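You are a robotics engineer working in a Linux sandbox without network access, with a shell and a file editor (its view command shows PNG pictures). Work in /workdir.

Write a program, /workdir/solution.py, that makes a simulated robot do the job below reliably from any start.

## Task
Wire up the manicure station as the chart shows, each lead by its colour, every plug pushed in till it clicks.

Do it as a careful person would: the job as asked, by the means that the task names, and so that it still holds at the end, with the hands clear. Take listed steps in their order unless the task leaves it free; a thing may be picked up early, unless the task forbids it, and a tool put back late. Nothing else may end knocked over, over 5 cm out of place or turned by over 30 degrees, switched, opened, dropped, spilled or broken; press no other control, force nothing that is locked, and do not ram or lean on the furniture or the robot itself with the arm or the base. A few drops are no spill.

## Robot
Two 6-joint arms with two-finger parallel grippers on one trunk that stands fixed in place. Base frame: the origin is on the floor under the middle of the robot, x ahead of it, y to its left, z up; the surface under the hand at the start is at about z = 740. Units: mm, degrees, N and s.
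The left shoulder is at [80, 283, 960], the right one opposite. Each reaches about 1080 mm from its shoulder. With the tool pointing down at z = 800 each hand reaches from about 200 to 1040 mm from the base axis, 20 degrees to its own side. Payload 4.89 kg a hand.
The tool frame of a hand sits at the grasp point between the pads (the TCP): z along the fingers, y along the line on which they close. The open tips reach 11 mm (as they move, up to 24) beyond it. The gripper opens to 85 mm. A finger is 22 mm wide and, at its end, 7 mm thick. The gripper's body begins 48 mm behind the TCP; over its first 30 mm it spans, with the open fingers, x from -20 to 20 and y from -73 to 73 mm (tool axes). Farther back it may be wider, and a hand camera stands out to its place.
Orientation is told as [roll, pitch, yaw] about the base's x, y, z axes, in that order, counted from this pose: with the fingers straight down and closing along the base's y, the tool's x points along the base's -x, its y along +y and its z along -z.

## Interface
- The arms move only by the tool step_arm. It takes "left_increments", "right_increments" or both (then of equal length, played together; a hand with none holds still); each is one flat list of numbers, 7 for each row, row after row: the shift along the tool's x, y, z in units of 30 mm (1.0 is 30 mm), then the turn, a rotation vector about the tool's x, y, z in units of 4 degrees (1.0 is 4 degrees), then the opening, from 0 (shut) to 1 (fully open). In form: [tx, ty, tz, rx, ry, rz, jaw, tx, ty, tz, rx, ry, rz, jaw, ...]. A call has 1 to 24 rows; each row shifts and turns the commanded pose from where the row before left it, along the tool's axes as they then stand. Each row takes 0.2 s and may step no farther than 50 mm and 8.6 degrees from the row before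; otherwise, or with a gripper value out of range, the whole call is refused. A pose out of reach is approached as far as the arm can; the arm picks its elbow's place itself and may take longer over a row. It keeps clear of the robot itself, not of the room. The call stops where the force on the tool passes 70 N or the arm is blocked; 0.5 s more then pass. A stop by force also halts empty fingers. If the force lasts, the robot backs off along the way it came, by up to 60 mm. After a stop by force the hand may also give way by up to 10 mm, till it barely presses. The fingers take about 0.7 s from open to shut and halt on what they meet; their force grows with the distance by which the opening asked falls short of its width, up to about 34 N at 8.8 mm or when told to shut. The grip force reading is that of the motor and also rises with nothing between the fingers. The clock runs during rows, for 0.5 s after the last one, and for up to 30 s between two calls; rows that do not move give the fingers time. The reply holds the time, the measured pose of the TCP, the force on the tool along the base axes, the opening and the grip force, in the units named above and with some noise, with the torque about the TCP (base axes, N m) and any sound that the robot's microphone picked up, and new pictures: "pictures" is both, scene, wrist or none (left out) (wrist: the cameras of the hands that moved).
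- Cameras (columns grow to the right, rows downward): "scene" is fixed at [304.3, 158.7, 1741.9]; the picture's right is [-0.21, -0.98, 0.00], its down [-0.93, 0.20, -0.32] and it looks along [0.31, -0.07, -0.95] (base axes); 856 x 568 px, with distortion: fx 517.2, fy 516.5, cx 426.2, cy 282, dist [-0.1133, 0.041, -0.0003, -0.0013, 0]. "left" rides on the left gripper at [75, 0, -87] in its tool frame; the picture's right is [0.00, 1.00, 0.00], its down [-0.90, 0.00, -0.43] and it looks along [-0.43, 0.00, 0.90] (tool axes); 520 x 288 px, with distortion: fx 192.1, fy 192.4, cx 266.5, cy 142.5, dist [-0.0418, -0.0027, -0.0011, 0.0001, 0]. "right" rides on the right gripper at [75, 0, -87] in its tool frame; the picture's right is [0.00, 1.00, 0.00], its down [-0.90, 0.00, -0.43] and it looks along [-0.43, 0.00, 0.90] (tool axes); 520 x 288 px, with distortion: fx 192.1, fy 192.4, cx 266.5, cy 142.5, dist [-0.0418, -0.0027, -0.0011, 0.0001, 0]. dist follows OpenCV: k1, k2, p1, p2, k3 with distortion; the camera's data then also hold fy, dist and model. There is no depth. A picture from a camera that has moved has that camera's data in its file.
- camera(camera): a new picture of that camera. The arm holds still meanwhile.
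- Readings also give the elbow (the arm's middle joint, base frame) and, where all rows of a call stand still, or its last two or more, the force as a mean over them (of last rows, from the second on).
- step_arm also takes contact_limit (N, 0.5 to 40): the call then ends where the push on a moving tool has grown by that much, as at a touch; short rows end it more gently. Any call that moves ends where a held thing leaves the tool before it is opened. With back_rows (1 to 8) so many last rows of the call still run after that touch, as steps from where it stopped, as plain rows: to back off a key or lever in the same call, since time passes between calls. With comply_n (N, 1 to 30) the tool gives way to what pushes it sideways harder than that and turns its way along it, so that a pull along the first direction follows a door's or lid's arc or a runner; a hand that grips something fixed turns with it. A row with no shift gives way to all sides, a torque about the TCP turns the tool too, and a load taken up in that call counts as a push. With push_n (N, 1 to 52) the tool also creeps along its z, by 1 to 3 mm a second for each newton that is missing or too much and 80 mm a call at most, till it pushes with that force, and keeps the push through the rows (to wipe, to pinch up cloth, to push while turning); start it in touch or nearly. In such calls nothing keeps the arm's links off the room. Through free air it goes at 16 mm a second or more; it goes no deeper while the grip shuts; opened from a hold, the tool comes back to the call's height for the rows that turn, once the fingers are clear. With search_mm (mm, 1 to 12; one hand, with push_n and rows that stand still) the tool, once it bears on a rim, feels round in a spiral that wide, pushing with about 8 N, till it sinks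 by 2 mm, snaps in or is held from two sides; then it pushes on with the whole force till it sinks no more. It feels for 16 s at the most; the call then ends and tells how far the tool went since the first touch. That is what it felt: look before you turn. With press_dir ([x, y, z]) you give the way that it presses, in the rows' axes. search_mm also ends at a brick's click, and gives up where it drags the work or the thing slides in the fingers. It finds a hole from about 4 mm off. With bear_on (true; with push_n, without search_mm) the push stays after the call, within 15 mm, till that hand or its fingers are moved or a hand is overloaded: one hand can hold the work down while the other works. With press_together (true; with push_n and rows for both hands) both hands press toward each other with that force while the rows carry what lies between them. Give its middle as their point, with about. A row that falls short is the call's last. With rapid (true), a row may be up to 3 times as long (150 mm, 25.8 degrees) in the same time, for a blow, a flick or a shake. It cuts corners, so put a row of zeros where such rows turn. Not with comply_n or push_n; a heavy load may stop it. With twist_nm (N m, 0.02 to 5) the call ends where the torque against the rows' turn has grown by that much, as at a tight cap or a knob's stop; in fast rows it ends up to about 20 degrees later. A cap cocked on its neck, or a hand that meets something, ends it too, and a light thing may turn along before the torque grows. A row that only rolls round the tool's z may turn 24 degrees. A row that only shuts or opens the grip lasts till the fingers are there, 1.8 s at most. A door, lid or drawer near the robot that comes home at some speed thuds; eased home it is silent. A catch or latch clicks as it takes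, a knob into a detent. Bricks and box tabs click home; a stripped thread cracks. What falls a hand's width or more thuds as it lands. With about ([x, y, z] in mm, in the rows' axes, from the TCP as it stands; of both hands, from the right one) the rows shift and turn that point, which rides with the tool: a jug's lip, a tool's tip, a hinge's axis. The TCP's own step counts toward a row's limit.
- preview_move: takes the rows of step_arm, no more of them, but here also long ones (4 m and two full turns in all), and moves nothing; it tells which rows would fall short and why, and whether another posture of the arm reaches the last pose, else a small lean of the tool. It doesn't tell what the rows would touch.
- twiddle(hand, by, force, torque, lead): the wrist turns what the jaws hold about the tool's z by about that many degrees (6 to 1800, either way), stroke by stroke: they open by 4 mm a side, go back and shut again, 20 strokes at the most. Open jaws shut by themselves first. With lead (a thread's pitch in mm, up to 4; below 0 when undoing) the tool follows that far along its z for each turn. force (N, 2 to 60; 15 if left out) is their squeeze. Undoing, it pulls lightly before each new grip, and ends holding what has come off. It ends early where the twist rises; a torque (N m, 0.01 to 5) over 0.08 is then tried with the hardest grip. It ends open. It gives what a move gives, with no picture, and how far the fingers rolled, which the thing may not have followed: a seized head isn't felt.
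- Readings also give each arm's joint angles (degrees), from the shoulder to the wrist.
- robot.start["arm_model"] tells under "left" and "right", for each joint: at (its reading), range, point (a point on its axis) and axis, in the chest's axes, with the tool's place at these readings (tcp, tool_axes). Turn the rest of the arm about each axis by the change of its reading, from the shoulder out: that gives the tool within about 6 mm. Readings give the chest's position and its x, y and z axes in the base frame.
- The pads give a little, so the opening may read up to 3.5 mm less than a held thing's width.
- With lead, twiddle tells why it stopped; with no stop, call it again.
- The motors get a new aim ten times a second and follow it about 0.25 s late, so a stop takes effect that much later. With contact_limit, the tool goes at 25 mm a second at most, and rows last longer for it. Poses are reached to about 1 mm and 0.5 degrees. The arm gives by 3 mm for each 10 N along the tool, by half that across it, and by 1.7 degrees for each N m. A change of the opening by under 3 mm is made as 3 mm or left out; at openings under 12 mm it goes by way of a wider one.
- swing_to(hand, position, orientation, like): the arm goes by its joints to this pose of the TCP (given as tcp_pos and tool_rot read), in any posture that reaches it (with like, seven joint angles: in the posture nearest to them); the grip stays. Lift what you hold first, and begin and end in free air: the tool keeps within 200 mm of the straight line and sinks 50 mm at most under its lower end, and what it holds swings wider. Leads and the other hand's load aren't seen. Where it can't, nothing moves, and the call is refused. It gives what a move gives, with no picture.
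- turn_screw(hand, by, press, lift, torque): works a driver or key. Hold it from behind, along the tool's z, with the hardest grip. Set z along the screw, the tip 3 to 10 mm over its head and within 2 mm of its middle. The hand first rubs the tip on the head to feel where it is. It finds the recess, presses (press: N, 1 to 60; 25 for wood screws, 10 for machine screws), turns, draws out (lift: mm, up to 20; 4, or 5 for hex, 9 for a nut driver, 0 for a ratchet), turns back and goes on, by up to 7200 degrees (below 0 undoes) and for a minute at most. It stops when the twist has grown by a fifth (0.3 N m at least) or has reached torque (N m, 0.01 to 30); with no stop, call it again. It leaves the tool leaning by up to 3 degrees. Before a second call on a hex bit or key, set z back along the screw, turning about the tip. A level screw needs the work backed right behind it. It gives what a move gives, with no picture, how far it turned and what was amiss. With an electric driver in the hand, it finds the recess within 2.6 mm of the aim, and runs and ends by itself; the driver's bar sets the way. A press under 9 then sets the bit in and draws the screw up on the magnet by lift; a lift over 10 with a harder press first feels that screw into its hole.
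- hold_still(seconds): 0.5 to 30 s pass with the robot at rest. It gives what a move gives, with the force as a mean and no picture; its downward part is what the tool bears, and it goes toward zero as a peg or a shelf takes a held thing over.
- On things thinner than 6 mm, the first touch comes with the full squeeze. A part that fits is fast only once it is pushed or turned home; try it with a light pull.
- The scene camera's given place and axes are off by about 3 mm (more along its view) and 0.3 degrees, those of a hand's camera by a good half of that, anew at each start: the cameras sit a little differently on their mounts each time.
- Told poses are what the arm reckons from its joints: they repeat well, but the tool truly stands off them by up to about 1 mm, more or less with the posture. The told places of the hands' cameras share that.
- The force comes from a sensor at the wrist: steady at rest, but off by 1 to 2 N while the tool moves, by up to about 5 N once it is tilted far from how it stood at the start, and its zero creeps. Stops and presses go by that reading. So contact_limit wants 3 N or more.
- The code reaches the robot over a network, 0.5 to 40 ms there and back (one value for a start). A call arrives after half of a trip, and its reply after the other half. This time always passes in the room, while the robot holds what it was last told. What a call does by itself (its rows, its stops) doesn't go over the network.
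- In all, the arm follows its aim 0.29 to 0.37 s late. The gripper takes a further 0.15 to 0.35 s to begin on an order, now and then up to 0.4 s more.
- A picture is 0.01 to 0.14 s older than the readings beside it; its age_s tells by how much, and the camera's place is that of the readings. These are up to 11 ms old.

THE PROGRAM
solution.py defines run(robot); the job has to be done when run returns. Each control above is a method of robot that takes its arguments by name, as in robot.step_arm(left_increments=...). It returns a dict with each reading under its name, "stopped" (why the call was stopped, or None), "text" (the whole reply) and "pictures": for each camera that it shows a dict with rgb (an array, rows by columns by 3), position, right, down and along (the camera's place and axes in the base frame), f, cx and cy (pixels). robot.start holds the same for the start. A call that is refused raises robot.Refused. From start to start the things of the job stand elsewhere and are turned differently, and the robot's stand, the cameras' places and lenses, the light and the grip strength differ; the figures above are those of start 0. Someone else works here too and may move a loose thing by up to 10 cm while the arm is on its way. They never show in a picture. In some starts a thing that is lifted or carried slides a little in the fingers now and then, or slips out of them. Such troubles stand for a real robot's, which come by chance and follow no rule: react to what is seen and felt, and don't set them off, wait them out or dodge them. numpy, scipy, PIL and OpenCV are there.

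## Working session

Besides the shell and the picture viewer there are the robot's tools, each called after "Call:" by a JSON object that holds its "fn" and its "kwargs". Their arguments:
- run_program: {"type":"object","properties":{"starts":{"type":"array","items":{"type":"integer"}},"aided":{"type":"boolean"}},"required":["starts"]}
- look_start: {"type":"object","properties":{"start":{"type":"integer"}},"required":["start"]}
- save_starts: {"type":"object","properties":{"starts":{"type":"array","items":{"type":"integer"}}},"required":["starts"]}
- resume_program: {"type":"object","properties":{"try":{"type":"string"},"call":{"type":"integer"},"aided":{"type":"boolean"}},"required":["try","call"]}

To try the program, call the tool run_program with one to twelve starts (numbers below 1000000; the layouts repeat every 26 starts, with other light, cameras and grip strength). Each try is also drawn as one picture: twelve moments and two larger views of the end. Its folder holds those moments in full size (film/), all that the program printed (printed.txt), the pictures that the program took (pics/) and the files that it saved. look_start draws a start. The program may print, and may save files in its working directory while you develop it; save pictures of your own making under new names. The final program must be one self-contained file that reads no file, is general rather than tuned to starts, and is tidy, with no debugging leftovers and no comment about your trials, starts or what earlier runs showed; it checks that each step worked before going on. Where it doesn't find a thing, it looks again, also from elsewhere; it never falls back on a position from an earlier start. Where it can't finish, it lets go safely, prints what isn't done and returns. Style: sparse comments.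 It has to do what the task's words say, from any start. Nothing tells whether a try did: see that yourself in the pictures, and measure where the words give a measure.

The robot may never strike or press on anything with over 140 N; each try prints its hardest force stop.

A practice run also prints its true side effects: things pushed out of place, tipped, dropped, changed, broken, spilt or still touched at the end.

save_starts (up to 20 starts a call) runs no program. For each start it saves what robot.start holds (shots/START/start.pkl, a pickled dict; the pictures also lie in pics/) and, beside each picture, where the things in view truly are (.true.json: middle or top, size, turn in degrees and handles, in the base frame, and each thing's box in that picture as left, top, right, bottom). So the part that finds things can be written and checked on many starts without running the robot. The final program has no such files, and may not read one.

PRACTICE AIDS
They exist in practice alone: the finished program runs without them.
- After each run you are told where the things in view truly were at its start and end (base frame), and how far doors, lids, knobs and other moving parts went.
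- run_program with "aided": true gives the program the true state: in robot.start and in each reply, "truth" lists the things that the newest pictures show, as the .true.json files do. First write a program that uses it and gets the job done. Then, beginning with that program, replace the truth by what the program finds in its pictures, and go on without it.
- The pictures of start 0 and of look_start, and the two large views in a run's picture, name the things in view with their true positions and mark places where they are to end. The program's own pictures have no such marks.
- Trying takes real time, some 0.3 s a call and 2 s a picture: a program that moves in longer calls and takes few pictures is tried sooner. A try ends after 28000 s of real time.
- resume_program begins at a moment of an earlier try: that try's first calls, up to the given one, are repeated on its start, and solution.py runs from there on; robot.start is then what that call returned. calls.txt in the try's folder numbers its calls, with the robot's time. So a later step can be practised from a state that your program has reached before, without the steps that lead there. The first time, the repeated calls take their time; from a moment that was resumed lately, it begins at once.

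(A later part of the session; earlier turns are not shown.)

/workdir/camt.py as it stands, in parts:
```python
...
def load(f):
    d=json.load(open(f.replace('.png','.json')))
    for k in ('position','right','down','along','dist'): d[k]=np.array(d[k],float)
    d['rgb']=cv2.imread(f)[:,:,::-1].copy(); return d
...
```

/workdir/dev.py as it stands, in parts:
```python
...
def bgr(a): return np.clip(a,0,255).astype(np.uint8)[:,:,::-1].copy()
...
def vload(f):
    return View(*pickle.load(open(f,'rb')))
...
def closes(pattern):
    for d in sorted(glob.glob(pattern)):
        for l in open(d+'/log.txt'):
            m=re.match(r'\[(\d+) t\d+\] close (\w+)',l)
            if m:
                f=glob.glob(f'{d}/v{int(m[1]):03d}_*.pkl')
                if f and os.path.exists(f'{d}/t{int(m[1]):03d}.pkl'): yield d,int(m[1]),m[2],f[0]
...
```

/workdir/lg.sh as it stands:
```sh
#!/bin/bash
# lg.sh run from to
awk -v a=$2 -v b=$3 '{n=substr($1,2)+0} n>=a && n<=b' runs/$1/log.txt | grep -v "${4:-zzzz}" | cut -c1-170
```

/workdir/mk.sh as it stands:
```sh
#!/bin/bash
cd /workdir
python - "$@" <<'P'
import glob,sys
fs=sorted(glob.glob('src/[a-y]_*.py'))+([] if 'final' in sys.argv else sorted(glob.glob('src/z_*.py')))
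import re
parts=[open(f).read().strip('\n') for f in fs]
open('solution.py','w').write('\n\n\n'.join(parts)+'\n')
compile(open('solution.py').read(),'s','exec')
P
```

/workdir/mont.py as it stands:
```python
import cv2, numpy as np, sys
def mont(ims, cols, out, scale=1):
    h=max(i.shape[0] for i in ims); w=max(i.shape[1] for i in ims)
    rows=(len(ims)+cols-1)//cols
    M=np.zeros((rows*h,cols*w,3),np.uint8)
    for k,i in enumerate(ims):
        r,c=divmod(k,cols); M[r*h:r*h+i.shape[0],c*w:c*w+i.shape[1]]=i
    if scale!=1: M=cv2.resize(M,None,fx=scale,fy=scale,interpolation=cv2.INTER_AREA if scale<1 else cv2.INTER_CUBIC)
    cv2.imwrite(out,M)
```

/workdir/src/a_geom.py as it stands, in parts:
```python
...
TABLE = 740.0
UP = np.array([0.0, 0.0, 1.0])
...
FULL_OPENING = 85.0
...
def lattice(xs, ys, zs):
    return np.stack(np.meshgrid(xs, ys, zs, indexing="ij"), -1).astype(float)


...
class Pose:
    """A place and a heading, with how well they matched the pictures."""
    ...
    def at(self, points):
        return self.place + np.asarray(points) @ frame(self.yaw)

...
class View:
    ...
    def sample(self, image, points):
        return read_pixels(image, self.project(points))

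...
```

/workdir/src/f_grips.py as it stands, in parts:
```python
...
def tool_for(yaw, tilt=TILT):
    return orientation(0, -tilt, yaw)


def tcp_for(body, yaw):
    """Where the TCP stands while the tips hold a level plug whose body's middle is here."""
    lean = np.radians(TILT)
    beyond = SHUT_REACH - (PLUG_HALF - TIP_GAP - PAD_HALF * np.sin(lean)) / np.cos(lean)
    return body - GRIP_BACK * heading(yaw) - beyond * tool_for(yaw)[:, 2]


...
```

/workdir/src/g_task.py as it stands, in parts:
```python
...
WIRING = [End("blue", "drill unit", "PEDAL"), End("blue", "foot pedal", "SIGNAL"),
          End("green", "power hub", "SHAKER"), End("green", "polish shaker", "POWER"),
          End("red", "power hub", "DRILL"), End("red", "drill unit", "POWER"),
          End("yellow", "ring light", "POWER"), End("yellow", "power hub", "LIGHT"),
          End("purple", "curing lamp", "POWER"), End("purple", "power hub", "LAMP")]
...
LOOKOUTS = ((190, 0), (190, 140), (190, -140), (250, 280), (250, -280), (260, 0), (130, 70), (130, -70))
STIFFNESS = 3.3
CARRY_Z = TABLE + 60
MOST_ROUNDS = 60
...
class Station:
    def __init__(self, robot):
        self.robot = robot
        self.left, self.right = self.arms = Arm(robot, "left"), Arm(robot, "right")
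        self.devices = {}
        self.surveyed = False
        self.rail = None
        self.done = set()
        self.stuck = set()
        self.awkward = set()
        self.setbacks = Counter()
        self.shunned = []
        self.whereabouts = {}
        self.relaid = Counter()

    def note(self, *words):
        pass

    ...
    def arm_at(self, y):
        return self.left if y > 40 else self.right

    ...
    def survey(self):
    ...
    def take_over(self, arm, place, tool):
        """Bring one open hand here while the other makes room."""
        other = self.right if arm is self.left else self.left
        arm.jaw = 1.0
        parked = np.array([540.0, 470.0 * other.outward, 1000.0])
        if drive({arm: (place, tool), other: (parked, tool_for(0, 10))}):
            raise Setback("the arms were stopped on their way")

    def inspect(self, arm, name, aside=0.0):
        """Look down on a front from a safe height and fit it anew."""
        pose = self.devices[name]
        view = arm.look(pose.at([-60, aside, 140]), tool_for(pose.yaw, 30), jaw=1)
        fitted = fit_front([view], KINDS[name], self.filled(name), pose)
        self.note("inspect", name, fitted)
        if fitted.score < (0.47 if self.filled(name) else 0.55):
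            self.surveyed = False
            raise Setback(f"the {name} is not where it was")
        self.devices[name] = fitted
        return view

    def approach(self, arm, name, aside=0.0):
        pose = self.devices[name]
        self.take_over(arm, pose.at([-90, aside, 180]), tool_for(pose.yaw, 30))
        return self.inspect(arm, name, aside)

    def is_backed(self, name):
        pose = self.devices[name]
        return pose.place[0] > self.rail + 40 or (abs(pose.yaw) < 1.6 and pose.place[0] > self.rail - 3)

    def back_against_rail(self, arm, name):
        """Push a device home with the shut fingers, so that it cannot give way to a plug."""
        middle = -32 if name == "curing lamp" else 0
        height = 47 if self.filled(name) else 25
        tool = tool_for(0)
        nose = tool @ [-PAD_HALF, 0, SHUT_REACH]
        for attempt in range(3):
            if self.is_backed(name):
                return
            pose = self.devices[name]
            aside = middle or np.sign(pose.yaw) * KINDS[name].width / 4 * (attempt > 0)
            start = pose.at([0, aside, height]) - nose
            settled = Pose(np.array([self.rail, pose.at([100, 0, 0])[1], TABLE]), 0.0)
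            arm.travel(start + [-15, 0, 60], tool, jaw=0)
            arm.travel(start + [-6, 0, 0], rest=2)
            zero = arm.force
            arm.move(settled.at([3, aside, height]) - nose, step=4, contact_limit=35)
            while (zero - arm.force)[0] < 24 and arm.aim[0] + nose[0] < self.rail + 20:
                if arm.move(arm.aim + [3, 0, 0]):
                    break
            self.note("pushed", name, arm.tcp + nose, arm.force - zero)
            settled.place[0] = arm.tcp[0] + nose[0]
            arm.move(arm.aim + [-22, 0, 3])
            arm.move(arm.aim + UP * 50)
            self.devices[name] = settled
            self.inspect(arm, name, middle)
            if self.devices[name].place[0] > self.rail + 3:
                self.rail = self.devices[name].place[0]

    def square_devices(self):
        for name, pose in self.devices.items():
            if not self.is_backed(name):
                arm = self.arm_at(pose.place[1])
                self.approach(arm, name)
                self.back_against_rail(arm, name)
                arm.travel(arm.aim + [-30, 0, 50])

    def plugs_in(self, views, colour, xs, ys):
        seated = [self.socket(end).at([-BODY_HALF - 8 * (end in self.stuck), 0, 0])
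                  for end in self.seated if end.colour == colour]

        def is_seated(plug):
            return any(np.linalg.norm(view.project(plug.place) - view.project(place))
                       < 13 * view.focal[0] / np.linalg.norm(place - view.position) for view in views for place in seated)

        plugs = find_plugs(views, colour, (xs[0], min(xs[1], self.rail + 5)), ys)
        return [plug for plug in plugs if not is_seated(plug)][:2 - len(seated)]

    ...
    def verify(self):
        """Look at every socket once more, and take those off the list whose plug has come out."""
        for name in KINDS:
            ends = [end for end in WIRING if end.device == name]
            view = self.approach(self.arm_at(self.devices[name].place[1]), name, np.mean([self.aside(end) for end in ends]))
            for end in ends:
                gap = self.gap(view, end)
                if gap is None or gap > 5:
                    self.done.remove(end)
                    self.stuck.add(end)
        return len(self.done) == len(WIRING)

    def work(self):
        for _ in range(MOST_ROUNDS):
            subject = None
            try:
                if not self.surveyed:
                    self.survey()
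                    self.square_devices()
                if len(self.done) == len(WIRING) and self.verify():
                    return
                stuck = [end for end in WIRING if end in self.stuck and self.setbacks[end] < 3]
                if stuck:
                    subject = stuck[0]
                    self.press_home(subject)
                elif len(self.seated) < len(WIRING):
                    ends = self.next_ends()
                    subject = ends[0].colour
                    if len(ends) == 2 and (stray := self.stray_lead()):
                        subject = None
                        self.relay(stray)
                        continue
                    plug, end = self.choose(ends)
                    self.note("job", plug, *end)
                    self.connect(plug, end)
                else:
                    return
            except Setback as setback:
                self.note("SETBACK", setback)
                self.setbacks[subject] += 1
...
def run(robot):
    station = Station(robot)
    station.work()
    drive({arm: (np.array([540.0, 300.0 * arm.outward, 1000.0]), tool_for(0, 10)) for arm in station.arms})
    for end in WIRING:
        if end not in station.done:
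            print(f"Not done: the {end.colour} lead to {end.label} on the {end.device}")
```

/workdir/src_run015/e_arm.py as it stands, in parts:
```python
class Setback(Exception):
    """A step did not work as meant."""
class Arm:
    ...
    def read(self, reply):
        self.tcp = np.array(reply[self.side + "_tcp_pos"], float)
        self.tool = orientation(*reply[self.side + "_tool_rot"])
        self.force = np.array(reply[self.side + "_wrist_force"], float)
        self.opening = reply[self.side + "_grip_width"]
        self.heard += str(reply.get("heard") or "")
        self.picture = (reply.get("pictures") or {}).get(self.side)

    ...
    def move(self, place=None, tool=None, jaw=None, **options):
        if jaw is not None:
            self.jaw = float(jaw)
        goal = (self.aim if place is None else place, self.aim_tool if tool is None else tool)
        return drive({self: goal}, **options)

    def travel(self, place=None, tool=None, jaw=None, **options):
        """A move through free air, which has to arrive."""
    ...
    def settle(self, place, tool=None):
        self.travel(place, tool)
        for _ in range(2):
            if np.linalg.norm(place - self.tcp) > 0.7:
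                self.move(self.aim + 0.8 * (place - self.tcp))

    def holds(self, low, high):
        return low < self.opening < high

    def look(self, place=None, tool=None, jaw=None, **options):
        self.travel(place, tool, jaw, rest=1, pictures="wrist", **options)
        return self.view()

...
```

View /workdir/v/a.png

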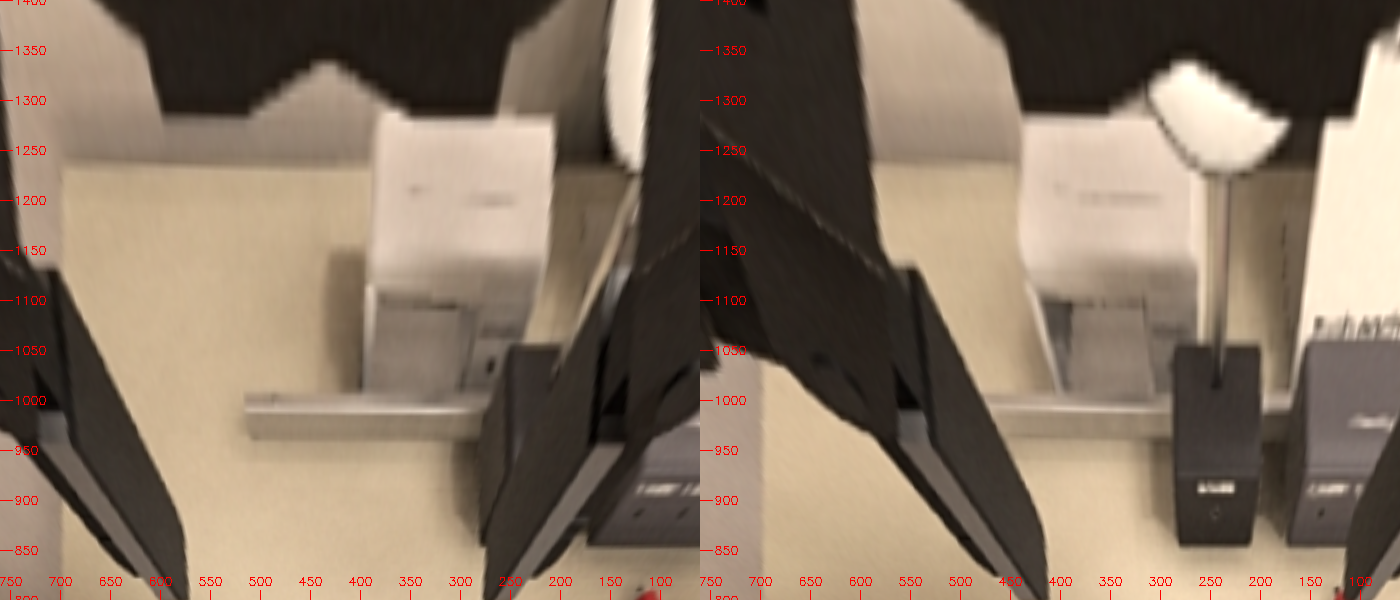

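```bash
cd /workdir; python - <<'E'
from dev import *
ims=[]
for d in ('runs/013_start19','runs/016_start85'):
    L=open(d+'/log.txt').read()
    m=[m for m in re.finditer(r'\[(\d+) t\d+\] inspect curing lamp <(\S+),(\S+) (\S+) s(\S+)>',L) if float(m[5])>.8][0]
    v=vload(glob.glob(f'{d}/v{int(m[1]):03d}_*')[0]); p=Pose(np.array([float(m[2]),float(m[3]),TABLE]),float(m[4]))
    g=lattice(0,np.arange(85,-85,-.25),np.arange(95,-10,-.25))[0].swapaxes(0,1)
    im=bgr(v.sample(v.rgb,p.at(g))*1.3)
    for z in range(0,91,10): cv2.line(im,(0,(95-z)*4),(15,(95-z)*4),(0,0,255)); cv2.putText(im,str(z),(17,(95-z)*4+4),0,.4,(0,0,255))
    for y in range(-80,81,20): cv2.line(im,((85-y)*4,405),((85-y)*4,420),(0,0,255)); cv2.putText(im,str(y),((85-y)*4-10,402),0,.4,(0,0,255))
    ims.append(im)
cv2.imwrite('v/a.png',np.hstack(ims))
s=pickle.load(open('shots/1/start.pkl','rb'))
print(json.dumps(s['arm_model']['left'],default=lambda a:np.round(a,2).tolist()))
print([k for k in s])
E
```

```text
{"at": [-0.27, -0.51, 0.0, 106.51, 105.88, 89.97, -0.3], "range": [[-170.0, 170.0], [-95.0, 112.0], [0.0, 0.0], [2.0, 164.0], [-66.0, 273.0], [-170.0, 170.0], [-175.0, 175.0]], "point": [[60.0, 420.0, 0.0], [60.6, 282.0, 0.0], [60.6, 282.0, 0.0], [56.2, 413.0, 425.0], [433.0, 414.7, 317.0], [433.6, 287.7, 317.0], [533.4, 288.2, 216.8]], "axis": [[0.0, 0.0, -1.0], [-0.0046, 1.0, 0.0], [0.0, 0.0, 0.0], [-0.0046, 1.0, 0.0], [0.0046, -1.0, 0.0], [1.0, 0.0046, -0.0019], [0.0019, 0.0005, 1.0]], "slides": [false, false, false, false, false, false, false], "tcp": [533.2, 288.1, 74.7], "tool_axes": [[-1.0, 0.0006, 0.0019], [0.0006, 1.0, -0.0005], [-0.0019, -0.0005, -1.0]]}
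['stopped', 'text', 'time', 'left_tcp_pos', 'left_tool_rot', 'left_wrist_force', 'left_wrist_torque', 'left_grip_width', 'left_gripper_force', 'left_joint angles', 'left_elbow', 'right_tcp_pos', 'right_tool_rot', 'right_wrist_force', 'right_wrist_torque', 'right_grip_width', 'right_gripper_force', 'right_joint angles', 'right_elbow', 'chest position', 'chest axes', 'pictures', 'arm_model']
```

View /workdir/v/a.png

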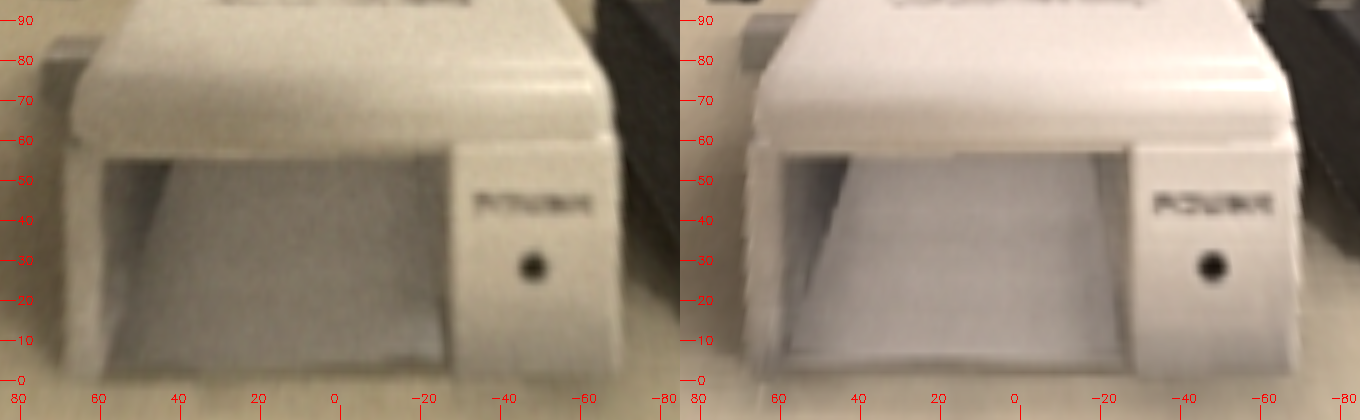

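```bash
cd /workdir && python - <<'E'
p='src/e_arm.py'; s=open(p).read()
s=s.replace('''        self.heard += str''','''        self.joints = list(reply[self.side + "_joint angles"])
        self.heard += str''')
s=s.replace('''    def holds(self''','''    def swing(self, place, angles, like):
        """Go by the joints to a pose, in the posture nearest to these joint angles."""
        try:
            reply = self.robot.swing_to(hand=self.side, position=[float(x) for x in place],
                                        orientation=[float(x) for x in angles], like=like)
        except self.robot.Refused as refusal:
            raise Setback(f"the {self.side} arm cannot swing round: {refusal}") from None
        self.read(reply)
        self.aim, self.aim_tool = self.tcp, self.tool
        if reply["stopped"]:
            raise Setback(f"the {self.side} arm was stopped: {reply['stopped']}")

    def holds(self''')
open(p,'w').write(s)
p='src/g_task.py'; s=open(p).read()
s=s.replace('''    def square_devices(self):''','''    def carry_lamp(self, goal):
        """Take the lamp by its roof, with the wrist turned over and the hand level, and lift it across the rail."""
        arm, lamp = self.left, self.devices["curing lamp"]
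        free_air = np.array([self.rail - 150, lamp.place[1] + 20, TABLE + 260])
        start, end = lamp.at(ROOF), goal.at(ROOF)
        passage = max(start[1], end[1])
        self.take_over(arm, free_air - [80, 0, 0], tool_for(0, 0))
        upright = arm.joints
        arm.swing(free_air, (80, 0, -90), upright[:4] + [upright[4] - 90, -90, -90])
        self.note("swung", arm.joints)
        try:
            arm.travel(lamp.at(ROOF + [-130, 0, 40]), level_tool(lamp.yaw, 10), jaw=34 / FULL_OPENING)
            arm.settle(lamp.at(ROOF + [-50, 0, 6]))
            self.note("pic", arm.move(rest=1, pictures="both"))
            arm.move(start, step=4, contact_limit=4)
            self.note("in", arm.tcp - start, arm.force)
            arm.move(jaw=0)
            self.note("roof", arm.opening, arm.force, arm.tcp - start)
            if not arm.holds(12, 26) or np.linalg.norm(arm.tcp - start) > 15:
                raise Setback("the fingers missed the lamp's roof")
            arm.travel(start + UP * 35, level_tool(lamp.yaw, 0), step=5, rest=3, pictures="both")
            self.note("lifted", arm.opening, arm.force)
            for x, y in ((start[0], passage), (end[0], passage), end[:2]):
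                arm.travel(np.array([x, y, start[2] + 35]), level_tool(goal.yaw, 0), step=10, pictures="both")
            arm.move(end, level_tool(goal.yaw, 10), step=3, pictures="both")
            self.note("put", arm.opening, arm.force, arm.tcp - end)
        finally:
            arm.move(jaw=34 / FULL_OPENING)
            arm.move(arm.aim - arm.aim_tool[:, 2] * 60, step=10, pictures="both")
            arm.move(arm.aim + [-60, 0, 60])
            arm.move(free_air, level_tool(0, 10))
            arm.swing(free_air - [80, 0, 0], (0, 0, 0), upright)
            self.note("back", arm.joints)

    def square_devices(self):''')
s=s.replace("STIFFNESS = 3.3\n","ROOF = np.array([12.0, 16.0, 68.0])\nSTIFFNESS = 3.3\n")
open(p,'w').write(s)
p='src/f_grips.py'; s=open(p).read()
s=s.replace('''def tcp_for(''','''def level_tool(yaw, dip):
    """The fingers point ahead, dipping a little, and close from above and below."""
    return orientation(90 - dip, 0, yaw - 90)


def tcp_for(''')
open(p,'w').write(s)
open('src/z_exp.py','w').write('''
def _run(robot):
    st = Station(robot); st.survey()
    ring = st.devices["ring light"]
    st.carry_lamp(Pose(np.array([st.rail - 12, ring.place[1] + 140, TABLE]), 0.0))
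    st.survey()
''')
E
./mk.sh
```

```text
(no output)
```

Call:
{"fn": "run_program", "kwargs": {"starts": [1], "aided": true}}

```text
start 1: the program ran to its end; ended at 59 s after 26 calls; force stops 0; side effects: none; picture: runs/017_start1/film.png
truly, at the start (base frame, mm): purple lead middle [575.0, 114.0, 742.0]; purple plug middle [689.0, 145.0, 746.0], turned -95.0 degrees; purple plug middle [682.0, 65.0, 746.0], turned -95.0 degrees; yellow lead middle [620.0, 403.0, 743.0]; yellow plug middle [735.0, 378.0, 746.0], turned -122.0 degrees; yellow plug middle [693.0, 310.0, 746.0], turned -122.0 degrees; green lead middle [598.0, -84.0, 743.0]; green plug middle [711.0, -49.0, 746.0], turned -92.0 degrees; green plug middle [708.0, -129.0, 746.0], turned -92.0 degrees; red lead middle [666.0, 116.0, 747.0]; red plug middle [754.0, 190.0, 746.0], turned -67.0 degrees; red plug middle [785.0, 117.0, 746.0], turned -67.0 degrees; blue lead middle [649.0, -296.0, 743.0]; blue plug middle [763.0, -238.0, 746.0], turned -81.0 degrees; blue plug middle [775.0, -317.0, 746.0], turned -81.0 degrees; drill unit middle [884.0, -185.0, 770.0], turned -87.0 degrees
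truly, at the end (base frame, mm): purple lead middle [575.0, 114.0, 742.0]; purple plug middle [689.0, 145.0, 746.0], turned -95.0 degrees; purple plug middle [682.0, 65.0, 746.0], turned -95.0 degrees; yellow lead middle [620.0, 403.0, 743.0]; yellow plug middle [735.0, 378.0, 746.0], turned -122.0 degrees; yellow plug middle [693.0, 310.0, 746.0], turned -122.0 degrees; green lead middle [598.0, -84.0, 743.0]; green plug middle [711.0, -49.0, 746.0], turned -92.0 degrees; green plug middle [708.0, -129.0, 746.0], turned -92.0 degrees; red lead middle [666.0, 116.0, 747.0]; red plug middle [754.0, 190.0, 746.0], turned -67.0 degrees; red plug middle [785.0, 117.0, 746.0], turned -67.0 degrees; blue lead middle [649.0, -296.0, 743.0]; blue plug middle [763.0, -238.0, 746.0], turned -81.0 degrees; blue plug middle [775.0, -317.0, 746.0], turned -81.0 degrees; foot pedal middle [892.0, -311.0, 768.0], turned -99.0 degrees
setbacks 0 draws 0 calls 26 sim 59.1 real 63
```

```bash
cd /workdir && cut -c1-170 runs/017_start1/log.txt; ls runs/017_start1/pics | grep png | tr '\n' ' '; python - <<'E'
from dev import *
fs=sorted(glob.glob('runs/017_start1/pics/*_scene.png'))[1:]
ims=[]
for f in [fs[0],fs[1],fs[3],fs[-1]]:
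    a=cv2.imread(f)[180:480,90:450]; ims.append(a)
mont(ims,4,'v/b.png',1.05)
ims=[cv2.rotate(cv2.imread(f.replace('scene','left')),cv2.ROTATE_90_CLOCKWISE)[60:460] for f in [fs[0],fs[1],fs[3],fs[-2],fs[-1]]]
mont(ims,5,'v/c.png',1.05)
a=cv2.imread('v/b.png'); c=cv2.imread('v/c.png'); w=max(a.shape[1],c.shape[1])
cv2.imwrite('v/a.png',np.vstack([np.pad(x,((0,0),(0,w-x.shape[1]),(0,0))) for x in (a,c)]))
E
```

```text
[3 t6] device curing lamp <978.0,328.0 0.0 s0.60>
[3 t6] device ring light <851.3,243.3 -0.5 s0.75>
[3 t6] device power hub <850.1,89.6 -0.1 s0.74>
[3 t6] device polish shaker <842.9,-62.8 4.1 s0.67>
[3 t6] device drill unit <829.0,-187.0 3.4 s0.65>
[3 t6] device foot pedal <837.5,-300.5 -8.5 s0.75>
[3 t6] rail 850.4511647410358
[5 t19] swung [-8.9, 12.2, 0.0, 114.8, 27.0, -81.3, 88.5]
[10 t25] pic None
[11 t28] in [-0.9  0.  -1.7] [ 3.3  1.1 -0.7]
[12 t30] roof 24.9 [3.9 0.1 1.3] [-0.2 -0.2  0.3]
[13 t32] lifted 22.0 [ 3.3  1.1 -4.8]
[18 t42] put 22.0 [-1.5  0.5 11.7] [-0.7  0.7  7.7]
[23 t53] back [-6.4, 10.9, 0.0, 99.3, 110.4, 90.1, -6.3]
[26 t59] device curing lamp <842.8,386.4 -3.8 s0.50>
[26 t59] device ring light <849.7,243.2 -0.0 s0.70>
[26 t59] device power hub <850.1,89.4 0.2 s0.73>
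[26 t59] device polish shaker <843.1,-63.2 2.9 s0.69>
[26 t59] device drill unit <828.9,-187.0 3.5 s0.66>
[26 t59] device foot pedal <837.3,-300.7 -8.8 s0.73>
[26 t59] rail 850.4511647410358
000_left.png 000_right.png 000_scene.png 001_left.png 001_right.png 002_left.png 002_right.png 003_left.png 003_right.png 013_left.png 013_scene.png 016_left.png 016_scene.png 017_left.png 017_scene.png 018_left.png 018_scene.png 019_left.png 019_scene.png 020_left.png 020_scene.png 021_left.png 021_scene.png 023_left.png 023_scene.png 028_left.png 028_right.png 029_left.png 029_right.png 030_left.png 030_right.png 
```

View /workdir/v/a.png

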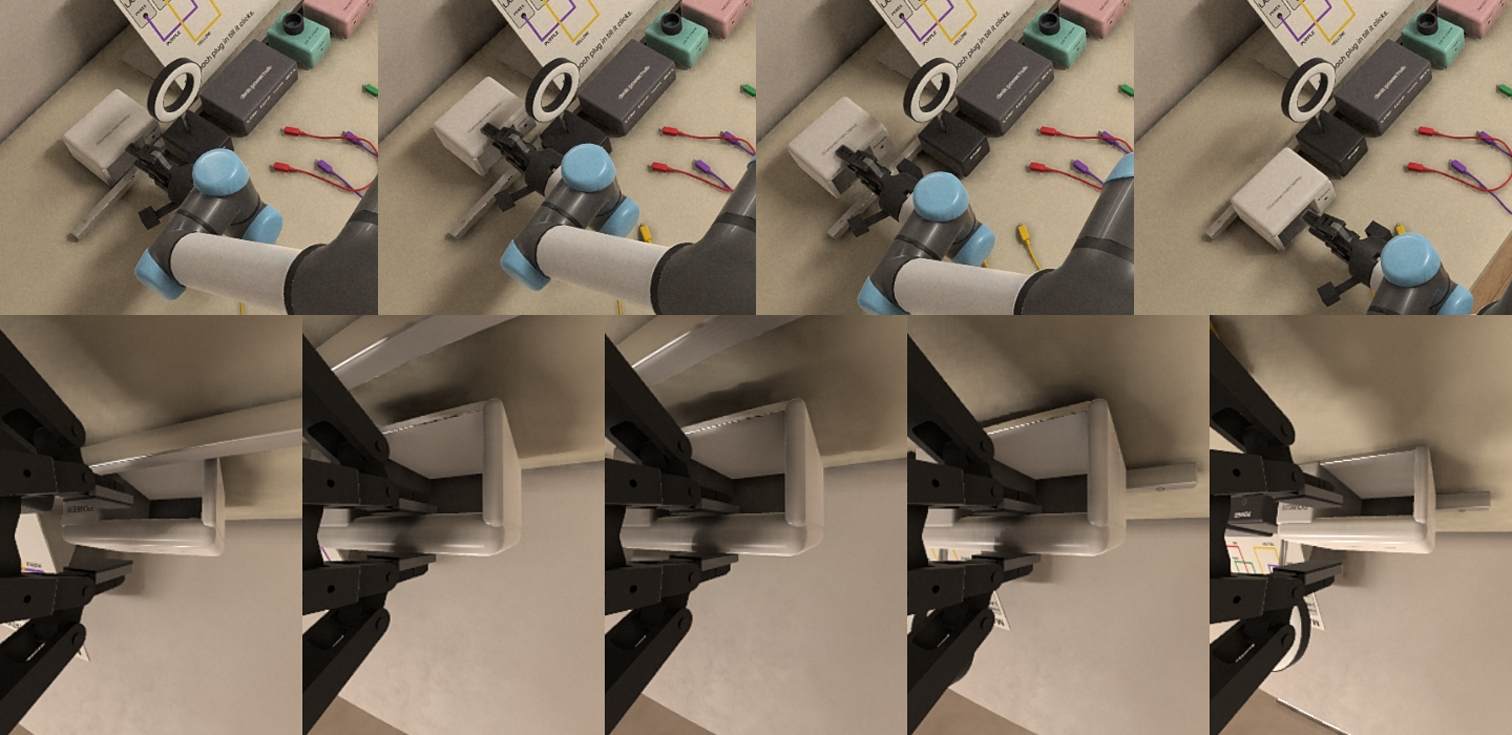

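```bash
cd /workdir && rm src/z_exp.py && python - <<'E'
p='src/g_task.py'; s=open(p).read()
a=s.index("    def carry_lamp"); b=s.index("    def plugs_in")
s=s[:a]+'''    def carry_lamp(self, goal):
        """Take the lamp by its roof, with the wrist turned over and the hand level, and lift it across the rail."""
        arm, lamp = self.left, self.devices[LAMP]
        free_air = np.array([self.rail - 230, lamp.place[1] + 20, TABLE + 260])
        start = landing = lamp.at(ROOF)
        passage = max(start[1], goal.at(ROOF)[1])

        def hover_to(place):
            legs = ((arm.aim[0], passage), (place[0], passage), place[:2])
            return not any(arm.move(np.array([*leg, start[2] + 35]), step=10, contact_limit=6) for leg in legs)

        self.take_over(arm, free_air, tool_for(0, 0))
        upright, self.surveyed = arm.joints, False
        arm.swing(free_air + [80, 0, 0], (80, 0, -90), upright[:4] + [upright[4] - 90, -90, 90])
        try:
            arm.travel(lamp.at(ROOF + [-130, 0, 40]), level_tool(lamp.yaw, 10), jaw=ROOF_OPENING / FULL_OPENING)
            arm.settle(lamp.at(ROOF + [-50, 0, 6]))
            arm.move(start, step=4, contact_limit=4)
            arm.move(jaw=0)
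            self.note("roof", arm.opening, arm.force, arm.tcp - start)
            if not arm.holds(17, 28) or np.linalg.norm(arm.tcp - start) > 15:
                raise Setback("the fingers missed the lamp's roof")
            arm.move(start + UP * 35, level_tool(goal.yaw, 0), step=5)
            if hover_to(goal.at(ROOF)):
                landing, self.devices[LAMP] = goal.at(ROOF), goal
            else:
                hover_to(start)
            arm.move(landing, level_tool(goal.yaw, 10), step=3, contact_limit=25)
            self.note("put", arm.opening, arm.force, arm.tcp - landing)
            if landing is start or not arm.holds(17, 28):
                raise Setback("the lamp did not come across the rail")
            self.surveyed = True
        finally:
            arm.move(jaw=ROOF_OPENING / FULL_OPENING)
            arm.move(arm.aim - arm.aim_tool[:, 2] * 60, step=10)
            arm.move(arm.aim + [-60, 0, 60])
            arm.move(free_air + [80, 0, 0], level_tool(0, 10))
            arm.swing(free_air, (0, 0, 0), upright)

    def fetch_lamp(self):
        """Behind the rail nothing backs the lamp, so it is wired in front of it and put back afterwards."""
        lamp, ring_y = self.devices[LAMP], self.devices["ring light"].place[1]
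        room_for_plug = np.clip(ring_y + 112 - lamp.place[1], 0, 35)
        self.lamp_home = self.lamp_home or Pose(lamp.place + [6, room_for_plug, 0], lamp.yaw)
        self.carry_lamp(Pose(np.array([self.rail - 12, ring_y + 140, TABLE]), 0.0))

    def square_devices(self):
        wanted = {end.device for end in WIRING if end not in self.done}
        if LAMP in wanted and self.behind_rail(LAMP):
            self.fetch_lamp()
        for name, pose in self.devices.items():
            if name in wanted and not self.is_backed(name):
                arm = self.arm_at(pose.place[1])
                self.approach(arm, name)
                self.back_against_rail(arm, name)
                arm.travel(arm.aim + [-30, 0, 50])

'''+s[b:]
s=s.replace("ROOF = np.array([12.0, 16.0, 68.0])\n","""LAMP = "curing lamp"
ROOF = np.array([12.0, 16.0, 67.0])
ROOF_OPENING = 36.0
""")
s=s.replace("""        self.relaid = Counter()
""","""        self.relaid = Counter()
        self.lamp_home = None
""")
s=s.replace('middle = -32 if name == "curing lamp" else 0','middle = -32 if name == LAMP else 0')
s=s.replace('''    def inspect(self, arm, name, aside=0.0):''','''    def before(self, name, back, aside, up):
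        """A place before a device's front, but never in among the row of devices."""
        place = self.devices[name].at([-back, aside, up])
        return np.array([min(place[0], self.rail - back + 5), *place[1:]])

    def inspect(self, arm, name, aside=0.0):''')
s=s.replace("arm.look(pose.at([-60, aside, 140]),","arm.look(self.before(name, 60, aside, 140),")
s=s.replace("""        pose = self.devices[name]
        self.take_over(arm, pose.at([-90, aside, 180]), tool_for(pose.yaw, 30))
""","""        self.take_over(arm, self.before(name, 90, aside, 180), tool_for(self.devices[name].yaw, 30))
""")
s=s.replace('''    def is_backed(self, name):
        pose = self.devices[name]
        return pose.place[0] > self.rail + 40 or (''','''    def behind_rail(self, name):
        return self.devices[name].place[0] > self.rail + 60

    def is_backed(self, name):
        pose = self.devices[name]
        return self.behind_rail(name) or (''')
s=s.replace('''                    self.stuck.add(end)
        return len(self.done) == len(WIRING)
''','''                    self.stuck.add(end)
                    self.surveyed = False
''')
s=s.replace('''                if len(self.done) == len(WIRING) and self.verify():
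                    return
                stuck = [end for end in WIRING if end in self.stuck and self.setbacks[end] < 3]
                if stuck:
''','''                stuck = [end for end in WIRING if end in self.stuck and self.setbacks[end] < 3]
                if len(self.done) == len(WIRING):
                    self.verify()
                    if self.stuck:
                        continue
                    if not self.lamp_home or self.behind_rail(LAMP) or self.setbacks[LAMP] > 1:
                        return
                    subject = LAMP
                    self.carry_lamp(self.lamp_home)
                elif stuck:
''')
s=s.replace('''            print(f"Not done: the {end.colour} lead to {end.label} on the {end.device}")''','''            print(f"Not done: the {end.colour} lead to {end.label} on the {end.device}")
    if station.lamp_home and not station.behind_rail(LAMP):
        print("Not done: putting the curing lamp back behind the rail")''')
open(p,'w').write(s)
E
./mk.sh
```

```text
(no output)
```

Call:
{"fn": "run_program", "kwargs": {"starts": [1,27,53,114], "aided": true}}

```text
start 1: the program ran to its end; ended at 714 s after 442 calls; force stops 0; side effects: none; picture: runs/018_start1/film.png
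truly, at the start (base frame, mm): purple lead middle [575.0, 114.0, 742.0]; purple plug middle [689.0, 145.0, 746.0], turned -95.0 degrees; purple plug middle [682.0, 65.0, 746.0], turned -95.0 degrees; yellow lead middle [620.0, 403.0, 743.0]; yellow plug middle [735.0, 378.0, 746.0], turned -122.0 degrees; yellow plug middle [693.0, 310.0, 746.0], turned -122.0 degrees; green lead middle [598.0, -84.0, 743.0]; green plug middle [711.0, -49.0, 746.0], turned -92.0 degrees; green plug middle [708.0, -129.0, 746.0], turned -92.0 degrees; red lead middle [666.0, 116.0, 747.0]; red plug middle [754.0, 190.0, 746.0], turned -67.0 degrees; red plug middle [785.0, 117.0, 746.0], turned -67.0 degrees; blue lead middle [649.0, -296.0, 743.0]; blue plug middle [763.0, -238.0, 746.0], turned -81.0 degrees; blue plug middle [775.0, -317.0, 746.0], turned -81.0 degrees; drill unit middle [884.0, -185.0, 770.0], turned -87.0 degrees
truly, at the end (base frame, mm): purple lead middle [804.0, 254.0, 755.0]; purple plug middle [963.0, 307.0, 769.0], turned -90.0 degrees; purple plug middle [837.0, 149.0, 770.0], turned -90.0 degrees; yellow lead middle [727.0, 172.0, 753.0]; yellow plug middle [836.0, 245.0, 770.0], turned -90.0 degrees; yellow plug middle [836.0, 109.0, 770.0], turned -90.0 degrees; green lead middle [728.0, 6.0, 753.0]; green plug middle [836.0, 69.0, 770.0], turned -90.0 degrees; green plug middle [837.0, -57.0, 770.0], turned -90.0 degrees; red lead middle [731.0, -66.0, 757.0]; red plug middle [837.0, 29.0, 770.0], turned -90.0 degrees; red plug middle [836.0, -154.0, 770.0], turned -91.0 degrees; blue lead middle [726.0, -262.0, 754.0]; blue plug middle [846.0, -210.0, 770.0], turned -90.0 degrees; blue plug middle [846.0, -319.0, 770.0], turned -90.0 degrees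; desk ring light middle [906.0, 245.0, 861.0], turned -90.0 degrees
setbacks 0 draws 0 calls 442 sim 713.6 real 768

start 27: the program ran to its end; ended at 1078 s after 609 calls; force stops 1, the hardest at 72 N; side effects: none; picture: runs/018_start27/film.png
truly, at the start (base frame, mm): purple lead middle [575.0, 114.0, 742.0]; purple plug middle [689.0, 145.0, 746.0], turned -95.0 degrees; purple plug middle [682.0, 65.0, 746.0], turned -95.0 degrees; yellow lead middle [620.0, 403.0, 743.0]; yellow plug middle [735.0, 378.0, 746.0], turned -122.0 degrees; yellow plug middle [693.0, 310.0, 746.0], turned -122.0 degrees; green lead middle [598.0, -84.0, 743.0]; green plug middle [711.0, -49.0, 746.0], turned -92.0 degrees; green plug middle [708.0, -129.0, 746.0], turned -92.0 degrees; red lead middle [666.0, 116.0, 747.0]; red plug middle [754.0, 190.0, 746.0], turned -67.0 degrees; red plug middle [785.0, 117.0, 746.0], turned -67.0 degrees; blue lead middle [649.0, -296.0, 743.0]; blue plug middle [763.0, -238.0, 746.0], turned -81.0 degrees; blue plug middle [775.0, -317.0, 746.0], turned -81.0 degrees; desk ring light middle [905.0, 245.0, 861.0], turned -90.0 degrees
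truly, at the end (base frame, mm): purple lead middle [717.0, 264.0, 750.0]; purple plug middle [741.0, 448.0, 746.0], turned -14.0 degrees; purple plug middle [836.0, 150.0, 771.0], turned -90.0 degrees; yellow lead middle [728.0, 175.0, 753.0]; yellow plug middle [836.0, 242.0, 770.0], turned -90.0 degrees; yellow plug middle [836.0, 110.0, 770.0], turned -90.0 degrees; green lead middle [728.0, 7.0, 753.0]; green plug middle [837.0, 70.0, 770.0], turned -90.0 degrees; green plug middle [837.0, -57.0, 770.0], turned -90.0 degrees; red lead middle [730.0, -66.0, 757.0]; red plug middle [835.0, 30.0, 770.0], turned -90.0 degrees; red plug middle [836.0, -154.0, 770.0], turned -91.0 degrees; blue lead middle [727.0, -263.0, 754.0]; blue plug middle [847.0, -210.0, 770.0], turned -90.0 degrees; blue plug middle [847.0, -319.0, 770.0], turned -90.0 degrees; mini curing lamp middle [794.0, 343.0, 778.0], turned -25.0 degrees
Not done: the purple lead to POWER on the curing lamp
Not done: putting the curing lamp back behind the rail
setbacks 16 draws 7 calls 609 sim 1077.5 real 1157

start 53: the program ran to its end; ended at 1399 s after 831 calls; force stops 7, the hardest at 70 N; side effects: none; picture: runs/018_start53/film.png
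truly, at the start (base frame, mm): purple lead middle [575.0, 114.0, 742.0]; purple plug middle [689.0, 145.0, 746.0], turned -95.0 degrees; purple plug middle [682.0, 65.0, 746.0], turned -95.0 degrees; yellow lead middle [620.0, 403.0, 743.0]; yellow plug middle [735.0, 378.0, 746.0], turned -122.0 degrees; yellow plug middle [693.0, 310.0, 746.0], turned -122.0 degrees; green lead middle [598.0, -84.0, 743.0]; green plug middle [711.0, -49.0, 746.0], turned -92.0 degrees; green plug middle [708.0, -129.0, 746.0], turned -92.0 degrees; red lead middle [666.0, 116.0, 747.0]; red plug middle [754.0, 190.0, 746.0], turned -67.0 degrees; red plug middle [785.0, 117.0, 746.0], turned -67.0 degrees; blue lead middle [649.0, -296.0, 743.0]; blue plug middle [763.0, -238.0, 746.0], turned -81.0 degrees; blue plug middle [775.0, -317.0, 746.0], turned -81.0 degrees; drill unit middle [884.0, -185.0, 770.0], turned -87.0 degrees
truly, at the end (base frame, mm): purple lead middle [810.0, 260.0, 757.0]; purple plug middle [970.0, 314.0, 770.0], turned -93.0 degrees; purple plug middle [836.0, 150.0, 770.0], turned -91.0 degrees; yellow lead middle [728.0, 175.0, 752.0]; yellow plug middle [836.0, 245.0, 770.0], turned -90.0 degrees; yellow plug middle [836.0, 110.0, 770.0], turned -90.0 degrees; green lead middle [727.0, 6.0, 753.0]; green plug middle [837.0, 70.0, 770.0], turned -90.0 degrees; green plug middle [835.0, -57.0, 769.0], turned -90.0 degrees; red lead middle [730.0, -67.0, 757.0]; red plug middle [836.0, 30.0, 770.0], turned -90.0 degrees; red plug middle [836.0, -154.0, 770.0], turned -91.0 degrees; blue lead middle [726.0, -261.0, 754.0]; blue plug middle [847.0, -210.0, 770.0], turned -90.0 degrees; blue plug middle [846.0, -318.0, 770.0], turned -90.0 degrees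; desk ring light middle [906.0, 245.0, 861.0], turned -90.0 degrees
Not done: the purple lead to POWER on the curing lamp
setbacks 16 draws 9 calls 831 sim 1398.7 real 1423

start 114: the program ran to its end; ended at 626 s after 412 calls; force stops 0; side effects: none; picture: runs/018_start114/film.png
truly, at the start (base frame, mm): purple lead middle [691.0, 140.0, 743.0]; purple plug middle [780.0, 218.0, 746.0], turned -68.0 degrees; purple plug middle [809.0, 144.0, 746.0], turned -68.0 degrees; yellow lead middle [688.0, 394.0, 743.0]; yellow plug middle [804.0, 374.0, 746.0], turned -120.0 degrees; yellow plug middle [765.0, 304.0, 746.0], turned -120.0 degrees; green lead middle [617.0, -88.0, 742.0]; green plug middle [716.0, -23.0, 746.0], turned -77.0 degrees; green plug middle [735.0, -101.0, 746.0], turned -77.0 degrees; red lead middle [666.0, 23.0, 743.0]; red plug middle [770.0, 80.0, 746.0], turned -81.0 degrees; red plug middle [783.0, 1.0, 746.0], turned -81.0 degrees; blue lead middle [647.0, -210.0, 743.0]; blue plug middle [769.0, -172.0, 746.0], turned -91.0 degrees; blue plug middle [768.0, -252.0, 746.0], turned -91.0 degrees
truly, at the end (base frame, mm): purple lead middle [783.0, 187.0, 754.0]; purple plug middle [887.0, 288.0, 770.0], turned -91.0 degrees; purple plug middle [887.0, 95.0, 770.0], turned -90.0 degrees; yellow lead middle [778.0, 122.0, 753.0]; yellow plug middle [887.0, 195.0, 770.0], turned -90.0 degrees; yellow plug middle [887.0, 55.0, 770.0], turned -90.0 degrees; green lead middle [778.0, -50.0, 754.0]; green plug middle [887.0, 14.0, 770.0], turned -90.0 degrees; green plug middle [886.0, -110.0, 770.0], turned -89.0 degrees; red lead middle [783.0, -128.0, 754.0]; red plug middle [886.0, -25.0, 770.0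], turned -90.0 degrees; red plug middle [887.0, -220.0, 770.0], turned -90.0 degrees; blue lead middle [776.0, -318.0, 754.0]; blue plug middle [896.0, -276.0, 770.0], turned -90.0 degrees; blue plug middle [897.0, -364.0, 770.0], turned -90.0 degrees
setbacks 0 draws 0 calls 412 sim 626.2 real 712
```

```bash
cd /workdir; for s in 1 27 53; do echo == $s; n=$(grep -m1 "gap purple" runs/018_start$s/log.txt | sed 's/\[\([0-9]*\).*/\1/'); grep -m2 "roof\|put" runs/018_start$s/log.txt; ./lg.sh 018_start$s $((n-2)) $((n+100)) "push \|lane\|device [rpdf]\|rail\|gap [ygrb]\|inspect [rpdf]" | head -32 | cut -c1-130; done
```

```text
== 1
[10 t28] roof 24.4 [5.2 0.8 2.4] [2.  1.4 2.8]
[15 t43] put 22.0 [-1.  -0.1 12.1] [1.  0.7 8.3]
[401 t633] inspect curing lamp <850.6,382.7 -0.2 s0.67>
[401 t633] gap purple curing lamp POWER 2.1 0.98
[406 t640] gap purple power hub LAMP 0.7 0.99
[418 t664] roof 25.3 [6.2 0.7 1.1] [ 1.7 -0.4  2.8]
[423 t678] put 22.0 [-1.7  0.5 10.1] [ 0.1 -1.   8.5]
[430 t692] inspect curing lamp <978.0,353.4 -2.3 s0.48>
[430 t692] gap purple curing lamp POWER 3.6 0.99
[435 t699] gap purple power hub LAMP 0.5 0.99
== 27
[10 t27] roof 25.2 [-0.2 -0.7  3.5] [0.3 0.5 1.1]
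[15 t42] put 22.8 [-0.1 -1.4  4.5] [-1.6  0.1 18.6]
[3 t5] device curing lamp <975.0,328.0 0.0 s0.54>
[10 t27] roof 25.2 [-0.2 -0.7  3.5] [0.3 0.5 1.1]
[15 t42] stopped stopped in row 12 (left hand): the force on the tool changed by as much as was asked; the commanded pose now l
[15 t42] put 22.8 [-0.1 -1.4  4.5] [-1.6  0.1 18.6]
[22 t55] inspect curing lamp <814.2,393.6 15.5 s0.17>
[22 t55] SETBACK the curing lamp is not where it was
[25 t61] device curing lamp <732.9,359.5 29.2 s0.77>
[27 t70] inspect curing lamp <731.8,360.3 29.8 s0.91>
[31 t76] SETBACK the left arm does not reach its aim
[35 t84] loose yellow [<692.2,311.1 -32.2 s0.81>, <701.9,377.0 -41.8 s0.80>]
[37 t86] relay yellow 2 [547.  438.  764.6] 67
[40 t91] down 15 [-0.1 -0.4  0.3] [ 0.5 -0.5 -0.1]
[41 t93] shut 3.2
[55 t120] loose purple [<687.8,144.2 -4.2 s0.80>, <681.1,64.8 -3.0 s0.75>]
[57 t122] relay purple 2 [504.6 112.2 755.6] 81
[61 t129] down 15 [ 0.2 -0.1  0.6] [0.3 0.1 0.2]
[62 t130] shut 2.8
[78 t163] loose red [<754.1,183.1 26.5 s0.75>, <783.7,116.6 25.2 s0.73>]
[80 t165] relay red 2 [609.2  69.5 764.6] -64
[85 t172] down 15 [0.2 0.2 0.1] [1.1 0.2 0.2]
[86 t174] shut 3.6
== 53
[10 t27] roof 24.8 [-1.8  0.   1.2] [0.2 0.4 1.1]
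[15 t42] put 22.3 [ 0.1 -0.9 -1.8] [-0.6  0.9 20.1]
[606 t981] gap purple power hub LAMP 4.2 0.95
[614 t993] heard snap
[620 t1001] loose purple [<685.0,431.8 86.0 s0.85>]
[620 t1001] job <685.0,431.8 86.0 s0.85> purple curing lamp POWER
[622 t1004] inspect curing lamp <731.1,347.5 37.5 s0.93>
[624 t1008] stopped stopped in row 4 (left hand): the force on the tool passed its limit at 70 N (the readings are from after the 
[624 t1008] SETBACK the left arm was stopped: stopped in row 4 (left hand): the force on the tool passed its limit at 70 N (the re
[626 t1011] loose purple [<685.2,431.8 86.0 s0.84>]
[626 t1011] job <685.2,431.8 86.0 s0.84> purple curing lamp POWER
[628 t1014] inspect curing lamp <731.3,347.7 37.9 s0.92>
[630 t1017] stopped stopped in row 4 (left hand): the force on the tool passed its limit at 70 N (the readings are from after the 
[630 t1017] SETBACK the left arm was stopped: stopped in row 4 (left hand): the force on the tool passed its limit at 70 N (the re
[632 t1020] loose purple [<685.8,430.8 87.3 s0.84>]
[632 t1020] job <685.8,430.8 87.3 s0.84> purple curing lamp POWER
[634 t1023] inspect curing lamp <731.3,349.1 37.4 s0.92>
[636 t1027] stopped stopped in row 4 (left hand): the force on the tool passed its limit at 70 N (the readings are from after the 
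[636 t1027] SETBACK the left arm was stopped: stopped in row 4 (left hand): the force on the tool passed its limit at 70 N (the re
[639 t1030] loose purple [<685.5,430.8 87.7 s0.85>]
[639 t1030] job <685.5,430.8 87.7 s0.85> purple curing lamp POWER
[641 t1034] inspect curing lamp <731.1,352.4 36.4 s0.93>
[643 t1037] stopped stopped in row 4 (left hand): the force on the tool passed its limit at 70 N (the readings are from after the 
[643 t1037] SETBACK the left arm was stopped: stopped in row 4 (left hand): the force on the tool passed its limit at 70 N (the re
[645 t1040] loose purple [<685.5,431.2 87.3 s0.84>]
[645 t1040] job <685.5,431.2 87.3 s0.84> purple curing lamp POWER
[647 t1043] inspect curing lamp <731.2,352.3 36.4 s0.92>
[651 t1050] SETBACK the left arm does not reach its aim
[654 t1053] loose purple [<685.0,433.3 89.9 s0.85>]
[654 t1053] job <685.0,433.3 89.9 s0.85> purple curing lamp POWER
[656 t1056] inspect curing lamp <730.6,361.5 32.0 s0.93>
[660 t1062] SETBACK the left arm does not reach its aim
[663 t1066] loose purple [<685.2,432.4 90.7 s0.85>]
[663 t1066] job <685.2,432.4 90.7 s0.85> purple curing lamp POWER
```

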